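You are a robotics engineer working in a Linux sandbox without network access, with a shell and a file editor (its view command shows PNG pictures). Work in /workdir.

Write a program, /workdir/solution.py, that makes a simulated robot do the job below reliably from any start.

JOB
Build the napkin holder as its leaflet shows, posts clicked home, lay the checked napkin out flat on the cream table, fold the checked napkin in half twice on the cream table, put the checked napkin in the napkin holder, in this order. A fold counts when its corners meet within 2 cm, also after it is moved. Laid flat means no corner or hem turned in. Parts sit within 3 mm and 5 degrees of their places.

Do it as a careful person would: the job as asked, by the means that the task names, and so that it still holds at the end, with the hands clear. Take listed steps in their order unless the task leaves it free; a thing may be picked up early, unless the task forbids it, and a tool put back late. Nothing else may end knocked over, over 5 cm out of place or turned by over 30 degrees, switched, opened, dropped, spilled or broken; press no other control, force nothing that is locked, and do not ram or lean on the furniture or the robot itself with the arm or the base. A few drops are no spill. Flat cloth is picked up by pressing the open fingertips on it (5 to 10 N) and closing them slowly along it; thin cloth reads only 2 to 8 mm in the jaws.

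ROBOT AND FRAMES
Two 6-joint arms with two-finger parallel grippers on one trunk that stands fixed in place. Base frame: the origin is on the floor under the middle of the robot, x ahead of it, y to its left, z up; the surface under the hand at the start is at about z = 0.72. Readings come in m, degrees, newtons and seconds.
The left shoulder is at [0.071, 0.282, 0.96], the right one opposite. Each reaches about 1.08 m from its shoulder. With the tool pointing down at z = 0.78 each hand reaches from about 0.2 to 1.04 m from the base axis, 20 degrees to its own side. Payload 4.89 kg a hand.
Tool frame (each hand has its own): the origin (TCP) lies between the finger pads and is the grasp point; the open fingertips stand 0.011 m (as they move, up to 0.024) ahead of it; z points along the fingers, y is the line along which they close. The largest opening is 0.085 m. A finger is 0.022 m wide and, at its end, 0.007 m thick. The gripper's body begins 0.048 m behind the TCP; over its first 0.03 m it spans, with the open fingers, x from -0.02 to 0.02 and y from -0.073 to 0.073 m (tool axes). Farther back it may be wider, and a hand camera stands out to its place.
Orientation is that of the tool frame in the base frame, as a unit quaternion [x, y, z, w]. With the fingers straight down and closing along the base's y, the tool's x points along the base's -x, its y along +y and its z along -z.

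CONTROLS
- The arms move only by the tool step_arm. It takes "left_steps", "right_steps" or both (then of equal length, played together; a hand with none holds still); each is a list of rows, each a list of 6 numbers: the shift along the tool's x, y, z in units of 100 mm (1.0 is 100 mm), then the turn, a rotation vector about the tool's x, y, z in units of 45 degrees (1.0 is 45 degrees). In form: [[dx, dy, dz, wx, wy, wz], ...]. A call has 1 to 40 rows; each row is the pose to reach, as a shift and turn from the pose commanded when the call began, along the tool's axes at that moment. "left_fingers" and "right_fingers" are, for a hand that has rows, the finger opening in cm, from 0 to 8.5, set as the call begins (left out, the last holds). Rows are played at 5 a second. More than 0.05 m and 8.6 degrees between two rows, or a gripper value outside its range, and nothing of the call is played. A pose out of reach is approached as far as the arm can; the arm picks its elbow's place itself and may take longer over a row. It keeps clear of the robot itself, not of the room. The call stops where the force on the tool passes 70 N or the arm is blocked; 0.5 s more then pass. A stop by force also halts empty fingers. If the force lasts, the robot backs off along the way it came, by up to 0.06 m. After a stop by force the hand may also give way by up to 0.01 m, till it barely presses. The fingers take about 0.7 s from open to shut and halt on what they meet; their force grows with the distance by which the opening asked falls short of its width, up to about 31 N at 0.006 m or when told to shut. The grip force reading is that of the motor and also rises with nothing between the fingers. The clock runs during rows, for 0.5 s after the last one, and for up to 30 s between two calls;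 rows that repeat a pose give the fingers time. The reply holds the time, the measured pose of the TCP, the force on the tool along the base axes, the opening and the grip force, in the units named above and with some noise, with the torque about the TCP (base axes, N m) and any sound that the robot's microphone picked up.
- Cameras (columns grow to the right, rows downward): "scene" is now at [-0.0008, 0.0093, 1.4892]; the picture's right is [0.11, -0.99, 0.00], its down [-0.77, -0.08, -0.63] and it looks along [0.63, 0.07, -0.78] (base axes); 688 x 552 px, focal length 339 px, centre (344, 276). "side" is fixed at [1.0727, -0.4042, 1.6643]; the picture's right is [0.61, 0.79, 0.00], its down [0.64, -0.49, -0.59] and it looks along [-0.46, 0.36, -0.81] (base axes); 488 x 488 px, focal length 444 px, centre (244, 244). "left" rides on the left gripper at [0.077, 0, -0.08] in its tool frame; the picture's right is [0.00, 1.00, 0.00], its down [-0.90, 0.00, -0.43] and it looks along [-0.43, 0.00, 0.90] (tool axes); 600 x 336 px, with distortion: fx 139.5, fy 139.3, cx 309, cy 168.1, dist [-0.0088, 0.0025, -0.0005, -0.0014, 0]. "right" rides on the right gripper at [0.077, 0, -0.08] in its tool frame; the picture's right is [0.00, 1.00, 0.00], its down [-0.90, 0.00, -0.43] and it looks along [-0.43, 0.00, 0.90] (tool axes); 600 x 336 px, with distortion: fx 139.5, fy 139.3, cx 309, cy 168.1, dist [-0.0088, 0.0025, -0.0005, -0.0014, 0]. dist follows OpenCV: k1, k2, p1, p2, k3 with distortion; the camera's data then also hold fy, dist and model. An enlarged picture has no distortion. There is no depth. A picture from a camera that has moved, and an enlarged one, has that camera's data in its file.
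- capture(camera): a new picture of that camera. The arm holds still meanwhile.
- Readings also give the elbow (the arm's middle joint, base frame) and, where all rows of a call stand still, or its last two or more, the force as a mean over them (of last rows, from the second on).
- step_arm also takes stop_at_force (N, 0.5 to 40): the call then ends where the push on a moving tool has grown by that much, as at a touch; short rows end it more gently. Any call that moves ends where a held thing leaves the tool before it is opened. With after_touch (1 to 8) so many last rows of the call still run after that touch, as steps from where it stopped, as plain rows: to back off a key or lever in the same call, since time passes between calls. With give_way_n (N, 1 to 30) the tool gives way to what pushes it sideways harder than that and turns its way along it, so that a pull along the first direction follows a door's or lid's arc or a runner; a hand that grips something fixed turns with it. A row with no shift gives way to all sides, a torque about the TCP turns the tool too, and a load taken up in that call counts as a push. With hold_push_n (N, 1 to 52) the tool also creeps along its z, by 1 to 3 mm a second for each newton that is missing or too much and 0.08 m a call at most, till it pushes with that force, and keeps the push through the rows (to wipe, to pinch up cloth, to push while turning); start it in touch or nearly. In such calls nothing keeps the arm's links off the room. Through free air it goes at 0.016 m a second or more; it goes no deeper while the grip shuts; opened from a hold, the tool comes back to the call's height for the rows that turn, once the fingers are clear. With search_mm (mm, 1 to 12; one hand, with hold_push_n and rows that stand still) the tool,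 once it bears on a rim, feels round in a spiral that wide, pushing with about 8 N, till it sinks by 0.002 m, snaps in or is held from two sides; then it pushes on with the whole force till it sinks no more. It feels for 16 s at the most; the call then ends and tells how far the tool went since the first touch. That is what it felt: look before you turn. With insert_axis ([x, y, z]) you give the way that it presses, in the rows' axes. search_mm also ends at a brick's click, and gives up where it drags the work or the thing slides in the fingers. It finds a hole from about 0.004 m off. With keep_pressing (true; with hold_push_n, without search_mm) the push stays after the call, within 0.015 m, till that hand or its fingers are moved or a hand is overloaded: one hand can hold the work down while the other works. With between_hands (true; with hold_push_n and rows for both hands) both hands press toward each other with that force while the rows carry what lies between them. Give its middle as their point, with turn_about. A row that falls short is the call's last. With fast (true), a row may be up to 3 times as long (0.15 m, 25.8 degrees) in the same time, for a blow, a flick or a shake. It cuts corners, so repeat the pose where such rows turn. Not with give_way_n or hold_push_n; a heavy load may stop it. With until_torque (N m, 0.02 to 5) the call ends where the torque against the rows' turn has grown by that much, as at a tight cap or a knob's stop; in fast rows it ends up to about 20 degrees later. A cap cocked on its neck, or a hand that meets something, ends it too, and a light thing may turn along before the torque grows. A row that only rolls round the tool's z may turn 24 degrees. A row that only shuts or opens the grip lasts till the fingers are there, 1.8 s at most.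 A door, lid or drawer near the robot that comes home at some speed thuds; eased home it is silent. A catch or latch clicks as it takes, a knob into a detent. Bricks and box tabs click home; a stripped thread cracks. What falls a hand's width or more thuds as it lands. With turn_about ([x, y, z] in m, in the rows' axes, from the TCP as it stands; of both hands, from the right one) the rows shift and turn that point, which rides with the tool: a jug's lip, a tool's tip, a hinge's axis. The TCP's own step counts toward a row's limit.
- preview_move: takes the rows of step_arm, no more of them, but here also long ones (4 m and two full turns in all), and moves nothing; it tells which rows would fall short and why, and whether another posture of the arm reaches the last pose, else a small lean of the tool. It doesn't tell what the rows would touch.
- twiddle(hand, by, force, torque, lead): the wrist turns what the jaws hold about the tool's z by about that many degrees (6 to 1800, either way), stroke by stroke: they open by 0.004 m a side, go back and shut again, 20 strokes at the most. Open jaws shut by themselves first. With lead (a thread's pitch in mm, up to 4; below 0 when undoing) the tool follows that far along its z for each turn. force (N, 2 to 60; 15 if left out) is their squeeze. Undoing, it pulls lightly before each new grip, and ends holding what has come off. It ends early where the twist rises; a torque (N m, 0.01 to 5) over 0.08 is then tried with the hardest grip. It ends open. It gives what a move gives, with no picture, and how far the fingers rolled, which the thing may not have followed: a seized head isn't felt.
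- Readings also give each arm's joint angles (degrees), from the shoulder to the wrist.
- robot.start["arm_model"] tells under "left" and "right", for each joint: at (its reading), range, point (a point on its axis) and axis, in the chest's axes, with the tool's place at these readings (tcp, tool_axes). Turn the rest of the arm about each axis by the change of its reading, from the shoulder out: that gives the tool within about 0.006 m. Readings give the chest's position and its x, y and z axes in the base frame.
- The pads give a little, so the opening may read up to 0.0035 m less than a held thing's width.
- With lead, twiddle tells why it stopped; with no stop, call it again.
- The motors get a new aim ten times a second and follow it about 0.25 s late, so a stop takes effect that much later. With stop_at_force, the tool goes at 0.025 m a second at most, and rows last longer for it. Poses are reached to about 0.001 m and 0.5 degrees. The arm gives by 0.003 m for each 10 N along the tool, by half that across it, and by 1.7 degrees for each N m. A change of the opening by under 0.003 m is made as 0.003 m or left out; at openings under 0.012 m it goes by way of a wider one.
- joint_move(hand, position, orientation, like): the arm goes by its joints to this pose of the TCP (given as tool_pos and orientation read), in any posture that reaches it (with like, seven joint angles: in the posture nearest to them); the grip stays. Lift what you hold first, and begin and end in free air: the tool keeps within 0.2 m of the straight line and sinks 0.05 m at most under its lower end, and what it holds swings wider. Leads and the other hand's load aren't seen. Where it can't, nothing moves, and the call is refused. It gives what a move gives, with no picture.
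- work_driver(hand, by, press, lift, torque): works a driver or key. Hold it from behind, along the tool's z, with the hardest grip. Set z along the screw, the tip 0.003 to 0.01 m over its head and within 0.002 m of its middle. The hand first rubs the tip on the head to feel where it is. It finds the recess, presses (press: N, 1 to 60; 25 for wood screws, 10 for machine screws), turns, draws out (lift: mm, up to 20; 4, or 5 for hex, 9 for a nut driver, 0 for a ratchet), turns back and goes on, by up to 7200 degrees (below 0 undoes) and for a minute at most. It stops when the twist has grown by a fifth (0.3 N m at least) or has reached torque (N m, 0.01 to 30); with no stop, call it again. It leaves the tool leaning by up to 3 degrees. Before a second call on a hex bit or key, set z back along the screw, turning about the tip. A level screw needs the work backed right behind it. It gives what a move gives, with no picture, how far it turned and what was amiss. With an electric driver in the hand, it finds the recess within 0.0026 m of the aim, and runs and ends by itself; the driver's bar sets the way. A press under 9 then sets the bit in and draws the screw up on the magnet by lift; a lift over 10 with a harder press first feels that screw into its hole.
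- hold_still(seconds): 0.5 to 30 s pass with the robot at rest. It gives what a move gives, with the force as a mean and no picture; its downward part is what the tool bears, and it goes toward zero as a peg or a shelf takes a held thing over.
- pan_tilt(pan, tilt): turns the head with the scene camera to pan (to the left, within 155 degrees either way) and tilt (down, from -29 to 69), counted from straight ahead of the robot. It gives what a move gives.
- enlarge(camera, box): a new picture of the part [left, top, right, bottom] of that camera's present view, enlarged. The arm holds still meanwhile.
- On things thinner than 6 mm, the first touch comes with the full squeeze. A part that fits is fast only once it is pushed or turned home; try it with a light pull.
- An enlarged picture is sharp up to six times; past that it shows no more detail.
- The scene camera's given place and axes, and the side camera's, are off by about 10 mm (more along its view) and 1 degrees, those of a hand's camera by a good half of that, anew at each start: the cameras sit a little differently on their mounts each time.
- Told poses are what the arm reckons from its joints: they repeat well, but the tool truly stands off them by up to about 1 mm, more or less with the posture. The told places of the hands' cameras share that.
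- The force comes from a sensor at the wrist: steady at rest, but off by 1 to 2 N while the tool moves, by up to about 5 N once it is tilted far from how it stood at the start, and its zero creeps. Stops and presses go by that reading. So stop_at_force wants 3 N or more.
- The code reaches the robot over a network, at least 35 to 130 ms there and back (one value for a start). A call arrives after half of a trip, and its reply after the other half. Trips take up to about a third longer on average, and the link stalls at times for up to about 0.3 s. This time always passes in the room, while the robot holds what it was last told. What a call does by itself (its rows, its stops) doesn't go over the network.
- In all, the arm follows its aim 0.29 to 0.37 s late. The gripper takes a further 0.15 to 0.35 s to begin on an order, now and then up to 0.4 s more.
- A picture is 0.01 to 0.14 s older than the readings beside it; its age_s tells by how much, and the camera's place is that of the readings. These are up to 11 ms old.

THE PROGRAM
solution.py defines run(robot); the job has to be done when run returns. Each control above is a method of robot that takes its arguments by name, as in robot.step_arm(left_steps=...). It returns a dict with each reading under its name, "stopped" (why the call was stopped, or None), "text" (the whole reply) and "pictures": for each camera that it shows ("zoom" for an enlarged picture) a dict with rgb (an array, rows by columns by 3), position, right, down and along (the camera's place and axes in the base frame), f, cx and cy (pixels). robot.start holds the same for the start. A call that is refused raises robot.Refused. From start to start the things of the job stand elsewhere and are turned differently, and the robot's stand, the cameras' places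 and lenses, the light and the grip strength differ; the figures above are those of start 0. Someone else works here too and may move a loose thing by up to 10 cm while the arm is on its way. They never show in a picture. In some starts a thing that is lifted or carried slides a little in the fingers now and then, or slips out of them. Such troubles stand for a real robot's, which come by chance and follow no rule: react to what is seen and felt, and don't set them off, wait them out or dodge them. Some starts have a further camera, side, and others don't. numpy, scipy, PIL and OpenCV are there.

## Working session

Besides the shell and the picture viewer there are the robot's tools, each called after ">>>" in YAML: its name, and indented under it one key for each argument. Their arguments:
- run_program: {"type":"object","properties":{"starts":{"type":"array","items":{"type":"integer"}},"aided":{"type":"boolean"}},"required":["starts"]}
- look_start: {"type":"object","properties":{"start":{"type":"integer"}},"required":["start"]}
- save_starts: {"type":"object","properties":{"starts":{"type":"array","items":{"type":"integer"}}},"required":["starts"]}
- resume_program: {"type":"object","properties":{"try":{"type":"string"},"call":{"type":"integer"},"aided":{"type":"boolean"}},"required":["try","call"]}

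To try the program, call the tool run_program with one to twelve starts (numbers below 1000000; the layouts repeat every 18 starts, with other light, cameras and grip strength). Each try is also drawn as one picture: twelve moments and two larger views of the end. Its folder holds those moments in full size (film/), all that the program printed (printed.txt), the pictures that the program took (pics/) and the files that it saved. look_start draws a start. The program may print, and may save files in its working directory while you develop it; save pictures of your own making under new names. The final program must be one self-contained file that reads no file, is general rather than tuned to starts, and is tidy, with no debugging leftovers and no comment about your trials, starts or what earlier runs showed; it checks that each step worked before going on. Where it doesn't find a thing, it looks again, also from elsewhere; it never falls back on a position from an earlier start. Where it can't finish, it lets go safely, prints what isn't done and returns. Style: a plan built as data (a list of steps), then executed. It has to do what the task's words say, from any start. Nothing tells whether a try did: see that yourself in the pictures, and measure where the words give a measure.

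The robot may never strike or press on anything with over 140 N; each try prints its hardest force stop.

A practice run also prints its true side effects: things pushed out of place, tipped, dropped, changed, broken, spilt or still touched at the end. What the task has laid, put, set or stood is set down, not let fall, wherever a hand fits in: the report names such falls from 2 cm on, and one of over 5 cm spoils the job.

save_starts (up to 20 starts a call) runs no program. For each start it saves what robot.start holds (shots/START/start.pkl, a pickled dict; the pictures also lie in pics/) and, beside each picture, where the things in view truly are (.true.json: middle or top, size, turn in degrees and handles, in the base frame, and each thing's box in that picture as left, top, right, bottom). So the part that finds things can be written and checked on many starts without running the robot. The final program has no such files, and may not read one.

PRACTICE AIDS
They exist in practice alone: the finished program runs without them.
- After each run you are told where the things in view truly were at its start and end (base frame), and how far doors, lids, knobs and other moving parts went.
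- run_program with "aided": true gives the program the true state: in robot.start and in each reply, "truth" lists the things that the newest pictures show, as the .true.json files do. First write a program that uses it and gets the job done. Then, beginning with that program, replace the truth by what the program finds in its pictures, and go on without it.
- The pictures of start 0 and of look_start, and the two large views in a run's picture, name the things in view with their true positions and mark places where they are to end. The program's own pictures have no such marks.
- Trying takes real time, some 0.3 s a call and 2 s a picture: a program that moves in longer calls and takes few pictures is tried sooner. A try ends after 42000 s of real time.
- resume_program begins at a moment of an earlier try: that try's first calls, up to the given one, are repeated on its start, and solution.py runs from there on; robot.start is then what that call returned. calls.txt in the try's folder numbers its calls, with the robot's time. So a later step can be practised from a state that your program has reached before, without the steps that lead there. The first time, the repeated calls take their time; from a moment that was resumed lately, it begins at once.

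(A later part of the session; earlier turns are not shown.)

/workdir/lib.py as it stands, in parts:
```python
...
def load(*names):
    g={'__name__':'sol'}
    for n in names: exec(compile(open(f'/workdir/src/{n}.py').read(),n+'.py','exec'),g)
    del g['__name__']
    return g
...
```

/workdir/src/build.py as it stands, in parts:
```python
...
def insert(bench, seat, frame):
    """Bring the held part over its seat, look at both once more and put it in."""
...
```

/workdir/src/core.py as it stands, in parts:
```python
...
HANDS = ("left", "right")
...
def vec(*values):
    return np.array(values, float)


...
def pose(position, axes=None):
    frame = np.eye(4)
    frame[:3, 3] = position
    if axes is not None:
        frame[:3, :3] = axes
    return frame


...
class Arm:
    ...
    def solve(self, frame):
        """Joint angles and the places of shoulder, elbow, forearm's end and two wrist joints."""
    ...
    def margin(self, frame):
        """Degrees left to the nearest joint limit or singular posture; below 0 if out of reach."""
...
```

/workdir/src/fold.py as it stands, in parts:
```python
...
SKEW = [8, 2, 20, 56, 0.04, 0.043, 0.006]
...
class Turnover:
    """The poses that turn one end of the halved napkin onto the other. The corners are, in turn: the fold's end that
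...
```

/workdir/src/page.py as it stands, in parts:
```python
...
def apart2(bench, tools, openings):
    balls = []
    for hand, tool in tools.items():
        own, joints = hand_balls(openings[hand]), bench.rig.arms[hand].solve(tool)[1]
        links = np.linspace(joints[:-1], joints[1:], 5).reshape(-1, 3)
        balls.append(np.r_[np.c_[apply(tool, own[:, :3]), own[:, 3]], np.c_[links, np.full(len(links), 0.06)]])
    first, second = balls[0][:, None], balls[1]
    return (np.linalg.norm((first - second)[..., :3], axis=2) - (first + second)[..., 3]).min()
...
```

```bash
cd /workdir && cat src/build.py
```

```text
# ---------------------------------------------------------------- looking the work over

def locate_plate(bench):
    """Search the table for the plate from high above."""
    bench.take_over("right")
    for y, tilt in ((-0.2, 10), (-0.35, 25), (0.0, 25), (-0.3, -10), (-0.6, 10), (0.1, 0)):
        bench.travel("right", pose(vec(0.5, y, 1.2), facing(0, tilt)), fingers=0.085)
        holder = find_plate(bench.eyes["right"].look())
        if holder is not None:
            known = np.eye(4) if bench.holder is None else bench.holder
            bench.holder = nearest_alike(holder, known, SYMMETRIES[POST])
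            return
    raise Trouble("the base does not show")


def nearest_alike(frame, other, symmetries):
    return max((frame @ symmetry for symmetry in symmetries), key=lambda alike: np.sum(alike[:3, :3] * other[:3, :3]))


def calibrate(bench, hand):
    """Work out how the hand's camera really sits, from several views of the plate."""
    eye, views, middle = bench.eyes[hand], [], bench.holder[:3, 3]
    out = heading(middle - bench.rig.arms[hand].root)
    for yaw, distance in ((80, 0.36), (0, 0.42), (-80, 0.36), (0, 0.27)):
        if bench.viewpoint(hand, middle, distance, out + yaw) is not None:
            views.append(bench.view(hand, area(middle, 0.17, 0.02), distance, out + yaw))
    if len(views) < 3:
        raise Trouble(f"the {hand} camera can't get near the base")

    def fit(guess):
        values, share = fit_edges(views, PLATE, lambda v: (slid(guess, v[6:]), jolted(np.eye(4), v)),
                                  [0.005] * 3 + [0.7] * 3 + [0.01, 0.01, 2],
                                  (0.02, 0.016, 0.012, 0.008, 0.005, 0.003, 0.002, 0.001, 0.001))
        note('calib', hand, len(views), values * 1000, share)
        return jolted(np.eye(4), values), slid(guess, values[6:]), share

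    trim, holder, share = best_around(fit, bench.holder, 0.018)
    if share < 0.65:
        raise Trouble(f"the {hand} camera's views of the base disagree")
    eye.trim, bench.holder = trim, holder


def get_bearings(bench):
    rig = bench.rig
    rig.follow({hand: [shifted(rig.tool(hand), UP * max(0, 1.1 - rig.place(hand)[2]))] for hand in HANDS})
    locate_plate(bench)
    bench.back = bench.holder[0, 3] + SLAB.half[0] + 0.02
    for hand in HANDS:
        calibrate(bench, hand)
    bench.view("right", area(bench.holder[:3, 3] + vec(-0.08, 0.05, 0), 0.01), 0.55)
    view = bench.eyes["right"].look()
    bench.table = find_table(view, bench.holder)
    plan = Plan(bench.holder[:3, 3], 0.7, 0.005, TABLE + 0.02)
    heap = plan.places(np.argwhere(ndimage.binary_opening(plan.draw(view, colour_maps(view)["napkin"]) > 0.5)))
    heap = heap[inside(bench.table, heap) > 0]
    if len(heap):
        bench.napkin = at_height((heap.min(0) + heap.max(0)) / 2, TABLE)
        bench.heap = block(bench.napkin, np.ptp(heap, axis=0) / 2 + (0, 0, 0.07))
    note('table', bench.table, 'heap', bench.heap and (bench.heap[0][:3, 3], bench.heap[1]))
    take_stock(bench)


def track_holder(bench, views, span=0.006, held=()):
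    """Fit the holder anew in views that show enough of it; tells whether it is about where it was thought to be."""
    whole, others = holder_shape(frozenset(bench.fitted)), [(part.shape, part.frame) for part in bench.loose] + list(held)

    def fit(guess):
        values, share = fit_edges(views, whole, lambda v: (shifted(slid(guess, v), UP * v[3]), None),
                                  (0.005, 0.005, 1.5, 0.0005), np.geomspace(span, 0.001, 5), others)
        return slid(guess, values), share

    holder, share = best_around(fit, bench.holder, span) if span > 0.01 else fit(bench.holder)
    note('holder', (holder - bench.holder)[:2, 3] * 1000, round(heading(holder[:3, 0]), 1), round(share, 2))
    dbg(views[-1], 'holder', (whole, holder), *held)
    if share > 0.55:
        bench.holder = holder
    return share > 0.55


def holder_box(bench):
    return apply(bench.holder, SLAB.corners + SIGNS * (0.02, 0.02, 0.025) + UP * 0.025)


def check_holder(bench, hand=None):
    """Look at the holder from above, and search for it if it has been moved."""
    for _ in range(2):
        view = bench.view(hand or bench.nearer_hand(bench.holder[:3, 3]), holder_box(bench), 0.36)
        if track_holder(bench, [view], 0.02):
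            return view
        locate_plate(bench)
    raise Trouble("the holder does not show clearly")


@functools.cache
def holder_shape(seats):
    boxes = list(PLATE.boxes)
    for seat in seats:
        frame, shape = SEATS[seat], POST if seat[0] == "post" else SLAT
        boxes += list(np.c_[apply(frame, shape.boxes[:, :3]), shape.boxes[:, 3:] @ np.abs(frame[:3, :3]).T])
    return Shape(boxes)


def take_stock(bench):
    """Find the holder and all loose parts anew, from as many places as it takes."""
    bench.loose = []
    check_holder(bench, "right")
    missing = {shape: 4 - list(bench.fitted.values()).count(shape) for shape in (POST, SLAT)}
    looks = [((-0.04, -0.11), 0.5), ((-0.04, -0.3), 0.36), ((-0.1, 0.1), 0.36), ((-0.14, -0.15), 0.3), ((0, 0), 0.3),
             ((0.1, -0.3), 0.3), ((-0.1, -0.5), 0.36), ((-0.05, 0.35), 0.36)]
    for k, (offset, distance) in enumerate(looks):
        middle = bench.holder[:3, 3] + vec(*offset, 0)
        hand = "right" if bench.viewpoint("right", middle, distance) is not None else "left"
        view = bench.view(hand, middle + SIGNS * (0.46 * distance, 0.7 * distance, 0), distance)
        for shape in (SLAT, POST):
            if missing[shape]:
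                for frame, share in find_parts(view, shape, bench.supports(middle, 0.8 * distance, 0.004), missing[shape], bench.things()):
                    if share > 0.55 or k >= 4:
                        bench.loose.append(Part(shape, frame))
                        missing[shape] -= 1
        dbg(view, 'stock', *bench.things())
        if not any(missing.values()):
            break
    bench.back = max([bench.back] + [apply(part.frame, part.shape.corners)[:, 0].max() + 0.02 for part in bench.loose])
    note('stock', k, [(p.place.round(3).tolist()) for p in bench.loose])


# ---------------------------------------------------------------- handling the parts

def gap_between(first, second):
    """Distance and angle between two frames."""
    return norm((first - second)[:3, 3]), np.degrees(Rotation.from_matrix(first[:3, :3].T @ second[:3, :3]).magnitude())


def sight_part(bench, view, part):
    """The part's frame in a close view, if it is about where it was."""
    shape, others = part.shape, bench.things(skip=part)
    found = find_parts(view, shape, bench.supports(part.place, 0.03, 0.002), 1, others)
    found += [fit_flat([view], shape, guess, others=others) for guess in (part.frame, part.frame @ END_FOR_END)]
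    frame, share = max(found, key=lambda fit: fit[1])
    note('sight', [round(f[1], 2) for f in found])
    dbg(view, 'pick', (shape, frame))
    if share < 0.55:
        raise Trouble("the part is no longer where it was")
    return frame


def close_on(bench, hand, grip, tool):
    """Lower the open fingers to that pose and shut them."""
    rig = bench.rig
    rig.move(hand, shifted(tool, UP * 0.04), fingers=grip.width + PLAY, rest=3)
    if rig.move(hand, tool, speed=0.06, stop_at_force=8)["stopped"]:
        rig.nudge(hand, UP * 0.06)
        raise Trouble("the fingers met something on their way to the part")
    rig.stay(hand, fingers=0)
    if not gripping(rig, hand, grip):
        let_go(bench, hand, grip)
        raise Trouble("the fingers did not shut on the part")


def gripping(rig, hand, grip):
    return grip.width - 0.005 < rig.opening(hand) < grip.width + 0.003


def let_go(bench, hand, grip):
    bench.rig.stay(hand, 3, fingers=grip.width + PLAY)
    bench.load = None
    bench.rig.nudge(hand, UP * 0.06, speed=0.12)


def pick(bench, part, hand, grip, tool):
    """Look at the part once more and take it, unless it lies so differently that the grip has to be chosen anew."""
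    bench.take_over(hand)
    bench.travel(hand, backed(tool, part.shape), fingers=0.085)
    view = bench.eyes[hand].look(apply(part.frame, part.shape.corners + SIGNS * 0.018))
    expected = tool @ np.linalg.inv(grip.frame)
    part.frame = nearest_alike(sight_part(bench, view, part), expected, SYMMETRIES[part.shape])
    distance, angle = gap_between(part.frame, expected)
    note('pick', hand, round(distance * 1000, 1), round(angle, 1))
    if distance > 0.008 or angle > 8:
        return False
    close_on(bench, hand, grip, part.frame @ grip.frame)
    place = apply(np.linalg.inv(bench.rig.tool(hand)), part.place)
    bench.load = Load(part, hand, grip, pose(place * (1, 0, 1), grip.frame[:3, :3].T))
    bench.loose.remove(part)
    bench.rig.nudge(hand, UP * 0.06, speed=0.12)
    check_load(bench)
    return True


def check_load(bench):
    """Make sure that the part is still in the fingers, and measure how it sits there."""
    load, tool = bench.load, bench.rig.tool(bench.load.hand)
    if not gripping(bench.rig, load.hand, load.grip):
        raise Trouble("the part has slipped in or out of the fingers")
    view = bench.eyes[load.hand].look(apply(tool @ load.frame, load.shape.corners + SIGNS * 0.012))

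    # A slat is seen along its length, which tells no more than its place across the fingers.
    leeway = (0.003, 0.001, 0.003, 0.3, 2, 0.3) if load.shape is POST else (1e-5, 0.001, 1e-5, 0.01, 0.01, 0.3)

    def fit(x, z, angle):
        def placed(values):
            return (pose(load.frame[:3, 3] + (x, 0, z) + values[:3], rotation(np.radians(values[3:] + (0, angle, 0))))
                    @ pose((0, 0, 0), load.frame[:3, :3]))
        values, share = fit_edges([view], load.shape, lambda v: (tool @ placed(v), None), leeway,
                                  (0.003, 0.002, 0.001, 0.0006))
        return share, placed(values)

    share, frame = fit(0, 0, 0)
    if share < 0.65 and load.shape is POST:
        shifts = itertools.product((-0.006, 0, 0.006), (-0.003, 0.003, 0.009), (-16, -8, 0, 8, 16))
        share, frame = max([(share + 0.1, frame)] + [fit(*shift) for shift in shifts], key=lambda option: option[0])
    note('held', (frame - load.frame)[:3, 3] * 1000, np.degrees(Rotation.from_matrix(frame[:3, :3] @ load.frame[:3, :3].T).as_rotvec()), round(share, 2))
    dbg(view, 'held', (load.shape, tool @ frame))
    if share > 0.45:
        load.frame = frame
    return tool @ load.frame


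def set_down(bench, frame):
    rig, load = bench.rig, bench.load
    bench.travel(load.hand, shifted(load.tool(frame), UP * 0.03), speed=0.2)
    check_load(bench)
    rig.move(load.hand, shifted(load.tool(frame), UP * 0.01), speed=0.1)
    rig.move(load.hand, shifted(load.tool(frame), -UP * 0.012), speed=0.02, stop_at_force=4)
    let_go(bench, load.hand, load.grip)
    bench.loose.append(Part(load.shape, frame))


def enter_post(bench, seat, seated):
    """Lower the post onto its peg, feeling round for it if need be; tells whether it has sunk in."""
    rig, load, snaps = bench.rig, bench.load, bench.rig.snaps
    rig.move(load.hand, shifted(seated, UP * 0.013), speed=0.05)
    rig.move(load.hand, shifted(seated, -UP * 0.003), speed=0.02, stop_at_force=5)
    note('touch', (rig.tool(load.hand) - seated)[:3, 3] * 1000)
    if rig.place(load.hand)[2] > seated[2, 3] + 0.005:
        rig.stay(load.hand, 5, hold_push_n=12, search_mm=4, insert_axis=(-seated[2, :3]).tolist())
        note('search', (rig.tool(load.hand) - seated)[:3, 3] * 1000)
    rig.nudge(load.hand, -UP * 0.01, speed=0.015, stop_at_force=10)
    if rig.snaps > snaps:
        bench.clicked.add(seat)
    elif check_load(bench)[2, 3] > PLATE_TOP + POST.half[2] + 0.005:
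        rig.nudge(load.hand, UP * 0.02, speed=0.06)
        return False
    return True


def enter_slat(bench, seat, seated):
    """Dip one lower corner of the slat into its groove, slide it to the groove's back and side by feel,
    straighten it and lower it; tells whether it is to stay there."""
    rig, hand, frame = bench.rig, bench.load.hand, bench.holder @ SEATS[seat]
    along, across, corner = frame[:3, 0], frame[:3, 1], SLAT.half * (1, -1, -1)
    lever = apply(np.linalg.inv(seated) @ frame, corner)

    def swung(tool, axis, degrees, shift=0.0):
        pivot = apply(tool, lever)
        return pose(pivot + shift, turn(axis, degrees)) @ shifted(tool, -pivot)

    def feel(shift):
        stopped = rig.nudge(hand, shift, speed=0.008, stop_at_force=4)["stopped"]
        note('feel', bool(stopped), (apply(np.linalg.inv(frame) @ rig.tool(hand), lever) - corner) * 1000)

    ready = swung(swung(seated, along, 12), across, 1.5, UP * 0.04 + 0.0025 * (across - along))
    rig.move(hand, ready, speed=0.05, rest=1)
    rig.move(hand, shifted(ready, -UP * 0.007), speed=0.01, stop_at_force=4)
    feel(along * 0.006)
    rig.move(hand, swung(rig.tool(hand), across, -1.5, -along * 0.0003), speed=0.01)
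    feel(-across * 0.007)
    tool = rig.tool(hand)
    rig.move(hand, *[swung(tool, along, -3 * k, (across * 0.0001 - UP * 0.001) * k) for k in range(1, 5)], speed=0.01)
    note('upright', rig.force(hand))
    rig.nudge(hand, -UP * 0.04, speed=0.02, stop_at_force=6)
    note('down', (apply(np.linalg.inv(frame) @ rig.tool(hand), lever) - corner) * 1000)
    # A slat that resists being drawn out again is wedged in both grooves, and pressing its ends frees it.
    return rig.place(hand)[2] < seated[2, 3] + 0.006 or bool(rig.nudge(hand, UP * 0.05, stop_at_force=7)["stopped"])


def insert(bench, seat, frame):
    """Bring the held part over its seat, look at both once more and put it in."""
    rig, load, hand = bench.rig, bench.load, bench.load.hand
    relative = np.linalg.inv(bench.holder) @ frame
    entry, enter, tries = (0.017, enter_post, 3) if load.shape is POST else (0.05, enter_slat, 1)
    for _ in range(tries):
        bench.travel(hand, shifted(load.tool(bench.holder @ relative), UP * (entry + 0.06)), speed=0.2)
        held = [(load.shape, check_load(bench))]
        views = [bench.eyes[hand].look(holder_box(bench))]
        if not track_holder(bench, views, held=held):
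            raise Trouble("the holder is no longer where it was")
        rig.move(hand, shifted(load.tool(bench.holder @ relative), UP * entry), speed=0.1, rest=1)
        held.append((load.shape, check_load(bench)))
        views.append(bench.eyes[hand].look(apply(bench.holder @ SEATS[seat], load.shape.corners + SIGNS * 0.03 - UP * 0.02)))
        track_holder(bench, views, 0.002, held)
        if enter(bench, seat, load.tool(bench.holder @ relative)):
            bench.fitted[seat] = load.shape
            return let_go(bench, hand, load.grip)
    raise Trouble("the part does not go in")


def press(bench, top, forces, enough):
    """Press on a place with shut fingertips, force by force, till it clicks or is low enough; tells its height."""
    rig, blocks = bench.rig, bench.blocks()
    for tilt, hand in itertools.product((0, 15, 30, 45), sorted(HANDS, key=lambda h: norm(rig.place(h) - top))):
        axes = facing(heading(top - rig.arms[hand].root), tilt)
        tool = pose(top + UP * 0.011 * np.sin(np.radians(tilt)) - axes[:, 2] * TIP, axes)
        if bench.room(hand, shifted(tool, UP * 0.02), 0, blocks) > 0 and rig.arms[hand].margin(shifted(tool, UP * 0.06)) > 8:
            break
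    else:
        raise Trouble("no hand reaches the part")
    bench.take_over(hand)
    bench.travel(hand, shifted(tool, UP * 0.035), fingers=0)
    snaps = rig.snaps
    for force in forces:
        rig.move(hand, shifted(tool, -UP * 0.004 * (1 + force / 3)), speed=0.02 if force == 5 else 0.01, stop_at_force=force)
        height = rig.place(hand)[2] - tool[2, 3]
        note('press', round(height * 1000, 1))
        if rig.snaps > snaps or height < enough:
            break
    rig.nudge(hand, UP * 0.04, speed=0.12)
    return height


def press_home(bench, seat):
    """Press a post till it clicks, or a slat at both ends; the fingertips' height tells whether it is home."""
    if seat in bench.clicked:
        return
    shape, snaps = bench.fitted[seat], bench.rig.snaps
    spots = apply(bench.holder @ SEATS[seat], [(x, 0, shape.half[2]) for x in ((0,) if shape is POST else (0.075, -0.075))])
    if shape is POST:
        heights = [press(bench, spots[0], (5, 25, 35), -0.005)]
    else:
        heights = [press(bench, spot, (5,), 0) for spot in spots]
        for _ in range(4):
            if max(heights) > 0.001:
                high = int(np.argmax(heights))
                heights[high] = press(bench, spots[high], (5, 15, 25), max(0.001, min(heights) - 0.004))
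    if min(heights) < -0.005:
        del bench.fitted[seat]
        raise Trouble("the part is not in its seat")
    if shape is POST and bench.rig.snaps > snaps:
        bench.clicked.add(seat)
    elif max(heights) > (0.0007 if shape is POST else 0.002):
        raise Trouble("the part does not go home")


def pull_holder(bench, seat, shift):
    """Slide the holder by the middle of one of its slats."""
    check_holder(bench)
    frame = bench.holder @ SEATS[seat]
    blocks = bench.blocks()[:3]
    cost, hand, grip, tool, _ = best_leg(*[{key: hold for key, hold in holds(bench, SLAT, place, blocks).items() if key[1].centred}
                                           for place in (frame, shifted(frame, shift))])
    if cost == np.inf:
        raise Trouble("no hand reaches the holder's side")
    bench.take_over(hand)
    bench.travel(hand, shifted(tool, UP * 0.06), fingers=grip.width + PLAY)
    close_on(bench, hand, grip, tool)
    start = bench.rig.place(hand)
    bench.rig.nudge(hand, shift, speed=0.06)
    bench.holder = shifted(bench.holder, at_height(bench.rig.place(hand) - start, 0))
    let_go(bench, hand, grip)
    check_holder(bench)
    press_home(bench, seat)


def fit_part(bench, seat):
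    """Carry a part to the seat, with new grips on the way if need be, and press it home."""
    shape = POST if seat[0] == "post" else SLAT
    for _ in range(7):
        if seat in bench.fitted:
            return press_home(bench, seat)
        goal = bench.holder @ SEATS[seat]
        ease = min((cost for cost, _ in holds(bench, shape, goal, bench.blocks()).values()), default=np.inf)
        leeway = inside(bench.table, apply(bench.holder, SLAB.corners)).min() - 0.02
        if ease > 1.2 and NEAR_SLAT in bench.fitted and leeway > 0.03:
            pull_holder(bench, NEAR_SLAT, -bench.holder[:3, 0] * min(leeway, 0.15))
            continue
        options = [(route(bench, part, goal), part) for part in bench.loose if part.shape is shape]
        if min((option[0][0] for option in options), default=np.inf) == np.inf:
            raise Trouble("no part is in sight that a hand could bring there")
        (cost, (_, hand, grip, here, there), last), part = min(
            options, key=lambda option: option[0][0] + 8 * option[1].place[0] * (shape is SLAT))
        note('leg', seat, round(cost, 1), last, hand, [(round(np.degrees(np.arccos(-T[2, 2]))), round(swing_and_yaw(T[:3, :3])[1])) for T in (here, there)])
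        if pick(bench, part, hand, grip, here):
            frame = there @ np.linalg.inv(grip.frame)
            insert(bench, seat, frame) if last else set_down(bench, frame)
    raise Trouble("the part does not get there")


def put_back(bench):
    """Free the hand: a part that it still holds goes back to where it was taken."""
    load = bench.load
    if load is not None and bench.rig.opening(load.hand) > 0.005:
        bench.travel(load.hand, shifted(load.tool(load.origin), UP * 0.04), speed=0.15)
        bench.rig.nudge(load.hand, -UP * 0.06, speed=0.02, stop_at_force=4)
        let_go(bench, load.hand, load.grip)
    bench.load = None


def sort_out_parts(bench):
    put_back(bench)
    take_stock(bench)
```

```bash
cd /workdir && cat src/find.py; cat ds.py mock.py mk.py
```

```text
# ---------------------------------------------------------------- finding things

def ramp(values, zero, one):
    return np.clip((values - zero) / (one - zero), 0, 1)


def tint_kept(logs):
    """The share of their tint that colours keep; the camera washes it out of the brightest."""
    return ramp(logs[..., 1:2], np.log(268), np.log(225))


def table_white(view):
    """The table's tint, taken from the brightest of what lies below the camera."""
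    colours = Plan(view.place, 0.6, 0.01).draw(view, view.logs).reshape(-1, 3)
    colours = colours[(colours[:, 1] > np.nanpercentile(colours[:, 1], 95) - 0.22) & (tint_kept(colours)[:, 0] > 0.5)]
    return np.median((colours - colours.mean(1, keepdims=True)) / tint_kept(colours), axis=0)


def untinted(view):
    """The logarithms of the picture's red, green and blue, with the table made grey."""
    return cv2.split((view.logs - view.white * tint_kept(view.logs)).astype(np.float32))


def colour_maps(view):
    """How much each pixel looks like the table, the plate, a post, a slat or the napkin."""
    red, green, blue = (cv2.GaussianBlur(colour, (0, 0), 0.8) for colour in untinted(view))
    warm, pink = red - blue, red + blue - 2 * green
    light = green - np.percentile(green, 90)
    return {"table": ramp(abs(warm), 0.11, 0.06) * ramp(abs(pink), 0.08, 0.04) * ramp(light, -0.9, -0.6),
            PLATE: ramp(warm, -0.07, -0.13) * ramp(warm, -0.4, -0.3) * ramp(pink, -0.04, 0),
            POST: ramp(pink, 0.02, 0.07) * ramp(pink, 0.42, 0.32) * ramp(warm, -0.13, -0.03),
            SLAT: ramp(warm, 0.15, 0.28) * ramp(pink, 0.06, 0.01),
            "napkin": ramp(warm, -0.28, -0.38)}


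class Plan:
    """A square map of a level plane; rows run along x and columns along y."""

    def __init__(self, middle, half, cell, z=TABLE):
        self.cell, self.count = cell, int(2 * half / cell)
        self.origin = vec(middle[0] - half, middle[1] - half, z)

    def places(self, cells):
        return self.origin + np.insert(np.asarray(cells, float), 2, 0, axis=-1) * self.cell

    def cells(self, places):
        return (np.asarray(places) - self.origin)[..., :2] / self.cell

    def grid(self):
        return self.places(np.indices((self.count,) * 2).transpose(1, 2, 0))

    def draw(self, view, image):
        return view.sample(view.project(self.grid()), image)


def lookup(view, mask, points, unseen):
    pixels = np.rint(view.project(points)).astype(int)
    shown = ((pixels >= 0) & (pixels < mask.shape[::-1])).all(-1)
    return np.where(shown, mask[pixels[..., 1] * shown, pixels[..., 0] * shown], unseen)


def resting(shape, axes, place):
    """The frame of the shape with these axes as it rests on the given point."""
    return pose(place - UP * (shape.corners @ axes.T)[:, 2].min(), axes)


def match_outline(view, mask, shape, axes, places, yaws, backdrop=None):
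    """The resting frame, over the places and yaws, whose outline best fits the mask, and its score."""
    half = np.abs(axes) @ shape.half
    spots = [np.linspace(-h + 0.002, h - 0.002, 2 if h < 0.01 else 3 if h < 0.05 else 7) for h in half[:2]]
    inner = np.array(list(itertools.product(*spots, (0.003, 2 * half[2] - 0.003))))
    gap = 0.004 + min(half[:2]) / 6
    rim = np.array([(x, side * (half[1] + gap), 0) for x in spots[0][::2] for side in (-1, 1)]
                   + [(side * (half[0] + gap), y, 0) for y in spots[1] for side in (-1, 1)])
    best = (-1.0, None)
    for yaw in yaws if len(places) else ():
        spin = turn(UP, yaw)
        around = places[:, None] + rim @ spin.T
        outer = np.minimum(lookup(view, mask, around, 0.3), lookup(view, mask, around + UP * 2 * half[2], 0.3))
        if backdrop is not None:
            outer = np.maximum(outer, 1 - lookup(view, backdrop, around, 0.3))
        scores = lookup(view, mask, places[:, None] + inner @ spin.T, 0.4).mean(1) - 0.6 * outer.mean(1)
        if scores.max() > best[0]:
            best = (float(scores.max()), resting(shape, spin @ axes, places[scores.argmax()]))
    return best


def find_plate(view):
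    """The frame of the middle of the plate's top, or None."""
    maps, plan = colour_maps(view), Plan(view.place, 0.9, 0.01)
    solid = cv2.blur(np.nan_to_num(plan.draw(view, maps[PLATE])), (13, 13)) > 0.75
    places = plan.places(np.argwhere(solid))
    for _ in range(3):
        score, frame = match_outline(view, maps[PLATE], SLAB, np.eye(3), places, range(0, 90, 5), maps["table"])
        if score < 0.3:
            break
        frame, share = best_around(lambda guess: fit_flat([view], PLATE, guess, (0.012, 0.008, 0.005, 0.003)), frame, 0.02)
        if share > 0.4:
            return frame
        places = places[np.linalg.norm(places - frame[:3, 3], axis=1) > 0.12]
    return None


def find_table(view, holder):
    """The corners, anticlockwise, of the part of the table top that reaches to just behind the plate."""
    plan = Plan(holder[:3, 3], 0.9, 0.005)
    bare = ndimage.binary_opening(plan.draw(view, colour_maps(view)["table"]) > 0.5, iterations=3)
    bare[int(plan.cells(holder[:3, 3] + 0.32)[0]):] = False
    labels, _ = ndimage.label(bare)
    near = np.linalg.norm(plan.grid() - holder[:3, 3], axis=2) < 0.22
    cells = np.argwhere(np.isin(labels, labels[near & bare])).astype(np.float32)
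    if len(cells) < 1000:
        raise Trouble("the table does not show")
    box = cv2.boxPoints(cv2.minAreaRect(cells))
    return plan.places(cv2.convexHull(box)[:, 0])


def inside(outline, points):
    """How far the points lie inside a convex outline that runs anticlockwise."""
    sides = np.roll(outline, -1, 0) - outline
    inward = np.cross(UP, sides / np.linalg.norm(sides, axis=1, keepdims=True))
    return ((np.asarray(points)[..., None, :] - outline) * inward).sum(-1).min(-1)


LYING, FLAT = turn((0, 1, 0), 90), turn((1, 0, 0), 90)
RESTS = {POST: [(LYING, range(yaw, yaw + 45, 9)) for yaw in (0, 45, 90, 135)] + [(np.eye(3), range(0, 90, 9))],
         SLAT: [(np.eye(3), range(0, 180, 3)), (FLAT, range(0, 180, 3))]}
END_FOR_END = pose(vec(0, 0, 0), turn((1, 0, 0), 180))


def find_parts(view, shape, places, count, others=()):
    """Up to `count` parts of that shape resting on the places, as (frame, share of edges that match)."""
    mask, found = colour_maps(view)[shape], []

    def erase(thing, frame):
        outline = cv2.convexHull(view.project(apply(frame, thing.corners)).clip(-1e4, 1e4).astype(np.int32))
        cv2.fillConvexPoly(mask, outline, 0.15)

    for thing, frame in others:
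        if thing is shape:
            erase(thing, frame)
    for _ in range(count + 2):
        places = places[lookup(view, mask, places + UP * 0.01, 0) > 0.4]
        fits = []
        for axes, yaws in RESTS[shape]:
            score, frame = match_outline(view, mask, shape, axes, places, yaws)
            for guess in ([frame, frame @ END_FOR_END] if shape is POST else [frame]) if score > 0.4 else ():
                fitted, share = fit_flat([view], shape, guess, others=others)
                fits.append((share + 0.5 * score, share, fitted))
        if not fits or len(found) == count:
            break
        _, share, frame = max(fits, key=lambda fit: fit[0])
        erase(shape, frame)
        if share > 0.3:
            found.append((frame, share))
    return found
"""dev: dataset of traced napkins"""
from lib import *
import numpy as np,cv2,glob,pickle,os
g=load('core','eye','fit','find','outline')
def dataset(pattern):
    out=[]
    for f in sorted(glob.glob(pattern)):
        s=pickle.load(open(f.replace('_cloth.pkl','_state.pk'),'rb'))
        if s['middle'] is None or s['truth'] is None: continue
        v,_=reload_view(g,f)
        H=np.linalg.inv(s['holder']) if s['holder'] is not None else None
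        n,whole=g['trace'](v,s['middle'],lambda p:(g['inside'](s['table'],p)>-0.02)&(np.abs(g['apply'](H,p)[...,:2]).max(-1)>0.132))
        if n is None or not whole: continue
        out.append((f.split('/')[-2][1:]+':'+os.path.basename(f)[1:4],n,v,np.array(s['truth']['own_corners']),s))
    return out
def ortho(n,v,half=0.21,k=1.5):
    im=np.nan_to_num(n.plan.draw(v,v.rgb.astype(np.float32))); c=n.plan.cells(n.middle).astype(int); h=int(half/n.plan.cell)
    im=cv2.resize(np.ascontiguousarray(im[c[0]-h:c[0]+h,c[1]-h:c[1]+h][::-1,::-1]),None,fx=k,fy=k,interpolation=cv2.INTER_CUBIC).clip(0,255).astype(np.uint8)
    px=lambda p:tuple(((c+h-1-n.plan.cells(p))[::-1]*k+k/2).astype(int).tolist())
    return im,px
"""offline kinematic mock of the cloth stage, for all layouts"""
import sys,os,pickle,time,traceback
sys.path.insert(0,'/workdir'); import lib
os.chdir('/workdir/tmp/mock')
g=lib.load('core','eye','fit','find','outline','bench','build','cloth','dev','main'); globals().update(g)
BASES={0:(.67,.046),1:(.79,.045),2:(.84,.045),3:(.69,.045),4:(.59,-.355),5:(.74,-.005),6:(.64,-.105),7:(.44,-.105),8:(.69,-.055),9:(.49,.145),10:(.84,-.305),11:(.84,-.205),13:(.89,.045),14:(.59,-.455),15:(.84,-.055),16:(.54,-.005)}
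class Robot:
    class Refused(Exception): pass
    def __init__(s,n):
        s.start=pickle.load(open(f'/workdir/shots/{n}/start.pkl','rb')); s.base=vec(*BASES[n],TABLE); s.holder=s.base.copy()
        s.T={h:pose(s.start[h+'_tool_pos'],Rotation.from_quat(s.start[h+'_orientation']).as_matrix()) for h in HANDS}; s.o={h:.085 for h in HANDS}; s.t=0
        s.mount={h:np.linalg.inv(s.T[h])@camera_frame(s.start['pictures'][h]) for h in HANDS}
        s.cloth=(s.base+(0,.4,0),20,.17,.13,0); s.bad=[]; s.minapart=1
    def reply(s,**k):
        r=dict(t=s.t,text='',stopped=None,**k)
        for h in HANDS: r.update({h+'_tool_pos':s.T[h][:3,3].copy(),h+'_orientation':Rotation.from_matrix(s.T[h][:3,:3]).as_quat(),h+'_opening':s.o[h],h+'_ft_force':[0,0,0],h+'_gripper_force':0})
        return r
    def step_arm(s,**k):
        T0={h:s.T[h].copy() for h in HANDS}; n=max(len(k.get(h+'_steps',[])) for h in HANDS)
        for i in range(n):
            for h in HANDS:
                if h+'_steps' not in k: continue
                r=np.array(k[h+'_steps'][i]); T=T0[h]@pose(r[:3]/10,rotation(r[3:]*np.pi/4)); d,a=gap_between(s.T[h],T)
                if d>.05 or a>8.6: s.bad.append(('row',h,round(d,3),round(a,1)))
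                s.T[h]=T; m=s.bench.rig.arms[h].margin(T)
                if m<2: s.bad.append((s.stage,h,T[:3,3].round(2).tolist(),round(m)))
                else:
                    b=hand_balls(round(s.o[h],3)).copy(); b[:,:3]=apply(T,b[:,:3]); rr=room_around(b,s.bench.blocks()[1:])
                    if rr<0.002: s.bad.append((s.stage,h,'room',T[:3,3].round(2).tolist(),round(rr,3)))
            if all(s.bench.rig.arms[h].solve(s.T[h]) is not None for h in HANDS):
                a=apart(s.bench,s.T)
                if a<0.005: s.bad.append((s.stage,'apart',round(a,3)))
            if k.get('stop_at_force')==3 and 'left_steps' in k and norm((s.T['left']-s.T['right'])[:3,3])>.235: break
        for h in HANDS:
            if h+'_fingers' in k: s.o[h]=max(k[h+'_fingers']/100,.002)
        s.t+=n/5+.6
        return s.reply()
    def enlarge(s,camera,box):
        C=s.T[camera]@s.mount[camera]; l,t,r,b=box; z=min(600/(r-l),332/(b-t)); f=139.5*z; cx=300-((l+r)/2-309)*z; cy=166-((t+b)/2-168)*z
        u,v=np.meshgrid(np.arange(600)+.5,np.arange(332)+.5); d=np.dstack([(u-cx)/f,(v-cy)/f,np.ones_like(u)])@C[:3,:3].T
        P=C[:3,3]+d*((TABLE-C[2,3])/np.minimum(d[...,2],-1e-3))[...,None]; Q=P-s.base
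        im=np.zeros((332,600,3))+(90,60,30); im[(Q[...,0]>-.245)&(Q[...,0]<.435)&(Q[...,1]<.66)]=(220,200,170)
        im[(Q[...,0]>.15)&(Q[...,1]<.05)&(Q[...,1]>-.4)]=(200,200,205); im[(abs(Q[...,1]+.72)<.13)&(abs(Q[...,0])<.1)]=(200,60,50)
        im[np.abs(P-s.bench.holder[:3,3])[...,:2].max(-1)<.127]=(80,75,72)
        c,yaw,a,b,cut=s.cloth; L=(P-c)@turn(UP,yaw); m=(abs(L[...,0])<a/2)&(abs(L[...,1])<b/2)&(L[...,0]+L[...,1]<(a+b)/2-cut)
        im[m]=(70,110,170); im[m&((abs(wrap(L[...,0],.082))<.003)|(abs(wrap(L[...,1],.082))<.003))]=(205,200,215)
        return s.reply(pictures={'zoom':dict(rgb=im.astype(np.uint8),position=C[:3,3],right=C[:3,0],down=C[:3,1],along=C[:3,2],f=f,cx=cx,cy=cy)})
def test(n):
    r=Robot(n); b=r.bench=Bench(r); B=r.base; open('log.txt','w')
    b.holder=pose(B+UP*.012); b.fitted={s:(POST if s[0]=='post' else SLAT) for s in SEATS}; b.back=B[0]+.147
    b.table=np.array([B+vec(x,y,0) for x,y in((-.245,-.9),(.32,-.9),(.32,.66),(-.245,.66))]); b.napkin=r.cloth[0]
    for e in b.eyes.values(): e.white=np.log(vec(232,212,182))-np.log(vec(232,212,182)).mean()
    g['check_holder']=lambda *a:None
    def pull(bench,seat,shift): bench.holder=shifted(bench.holder,shift)
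    g['pull_holder']=pull
    def after(name,f):
        o=ORIG.setdefault(name,g[name])
        def w(*a):
            r.stage=name; x=o(*a); f(*a); r.stage='after '+name; return x
        g[name]=w
    def one(*a): r.cloth=(b.napkin,35,.26,.24,0)
    def two(*a): r.cloth=(b.spot,2,.326,.326,.05)
    def sw(*a): r.cloth=r.cloth[:4]+(0,)
    def fo(bench,nap,tools,mid,way): r.cloth=(mid,0,.164,.326 if len(tools)==2 else .164,0)
    def sc(*a): r.cloth=(at_height(b.holder[:3,3],TABLE),0,.16,.16,0)
    for k,f in dict(spread_with_one_hand=one,spread_with_both_hands=two,sweep=sw,fold=fo,scoop=sc).items(): after(k,f)
    r.stage='start'; t=time.time()
    try:
        for h in HANDS: b.park(h)
        for step in PLAN[9:]: step.action(b)
        res='ok'
    except Trouble as e: res=f'{step.name}: {e}'
    seen={}
    for x in r.bad: seen.setdefault(x[:3] if x[2]=='room' else x[:2],x)
    print(n,BASES[n],res,'spot',None if b.spot is None else b.spot[:2].round(2),'holder y',round(b.holder[1,3],2),'t',round(r.t),'cpu',round(time.time()-t),len(r.bad),list(seen.values())[:5],flush=True)
ORIG={}
for n in map(int,sys.argv[1:]) if sys.argv[1:] else BASES: test(n)
#!/usr/bin/env python3
import sys
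open('/workdir/solution.py','w').write('\n'.join(open('/workdir/src/'+n+'.py').read() for n in sys.argv[1:]))
compile(open('/workdir/solution.py').read(),'solution.py','exec')
```

```bash
cd /workdir && cat > tmp/r32.py <<'E'
import sys; sys.path.insert(0,'/workdir/tmp')
from r29 import *
C=[vec(*c) for c in [[0.6318, -0.318, 0.72], [0.6358, 0.021, 0.72], [0.7942, 0.024, 0.72], [0.7982, -0.317, 0.72]]]
SKEW[:]=[8, 2, 20, 56, 0.04, 0.043, 0.006]
p=Turnover(C,10,-1,30); E={h:p.turns[h][-1] for h in HANDS}
print({h:(E[h][:3,3].round(4),round(A[h].margin(E[h])),A[h].solve(E[h])[0].round()) for h in HANDS},apart2(b,E,dict(left=.02,right=.02)))
for zl in (.758,.7878,.80):
    T=dict(left=pose(vec(.63,-.004,zl),E['left'][:3,:3]),right=pose(vec(.7757,.0148,.7557),E['right'][:3,:3]))
    print(zl,apart2(b,T,dict(left=.02,right=.02)) if A['right'].solve(T['right']) else None,A['right'].margin(T['right']),A['right'].solve(T['right']))
for k in range(0,18,2): print(k,round(apart2(b,{h:p.turns[h][k] for h in HANDS},dict(left=0,right=0)),3),end=' | ')
E
python3 tmp/r32.py; python3 - <<'E'
import pickle
s=pickle.load(open('/workdir/shots/0/start.pkl','rb'));print(s['arm_model']['right']['range'])
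E
```

```text
{'left': (array([ 0.6499, -0.0035,  0.7533]), 45, array([ 33.,  55., 102., 199., 115., 115.])), 'right': (array([0.7754, 0.0001, 0.7523]), 7, array([ 28.,  79.,  17.,  77., 113.,  41.]))} 0.040021782322768
0.758 None -90.0 None
0.7878 None -90.0 None
0.8 None -90.0 None
0 0.075 | 2 0.076 | 4 0.071 | 6 0.067 | 8 0.063 | 10 0.056 | 12 0.048 | 14 0.043 | 16 0.041 | [[-170.0, 170.0], [-95.0, 112.0], [0.0, 0.0], [2.0, 164.0], [-66.0, 273.0], [-170.0, 170.0], [-175.0, 175.0]]
```

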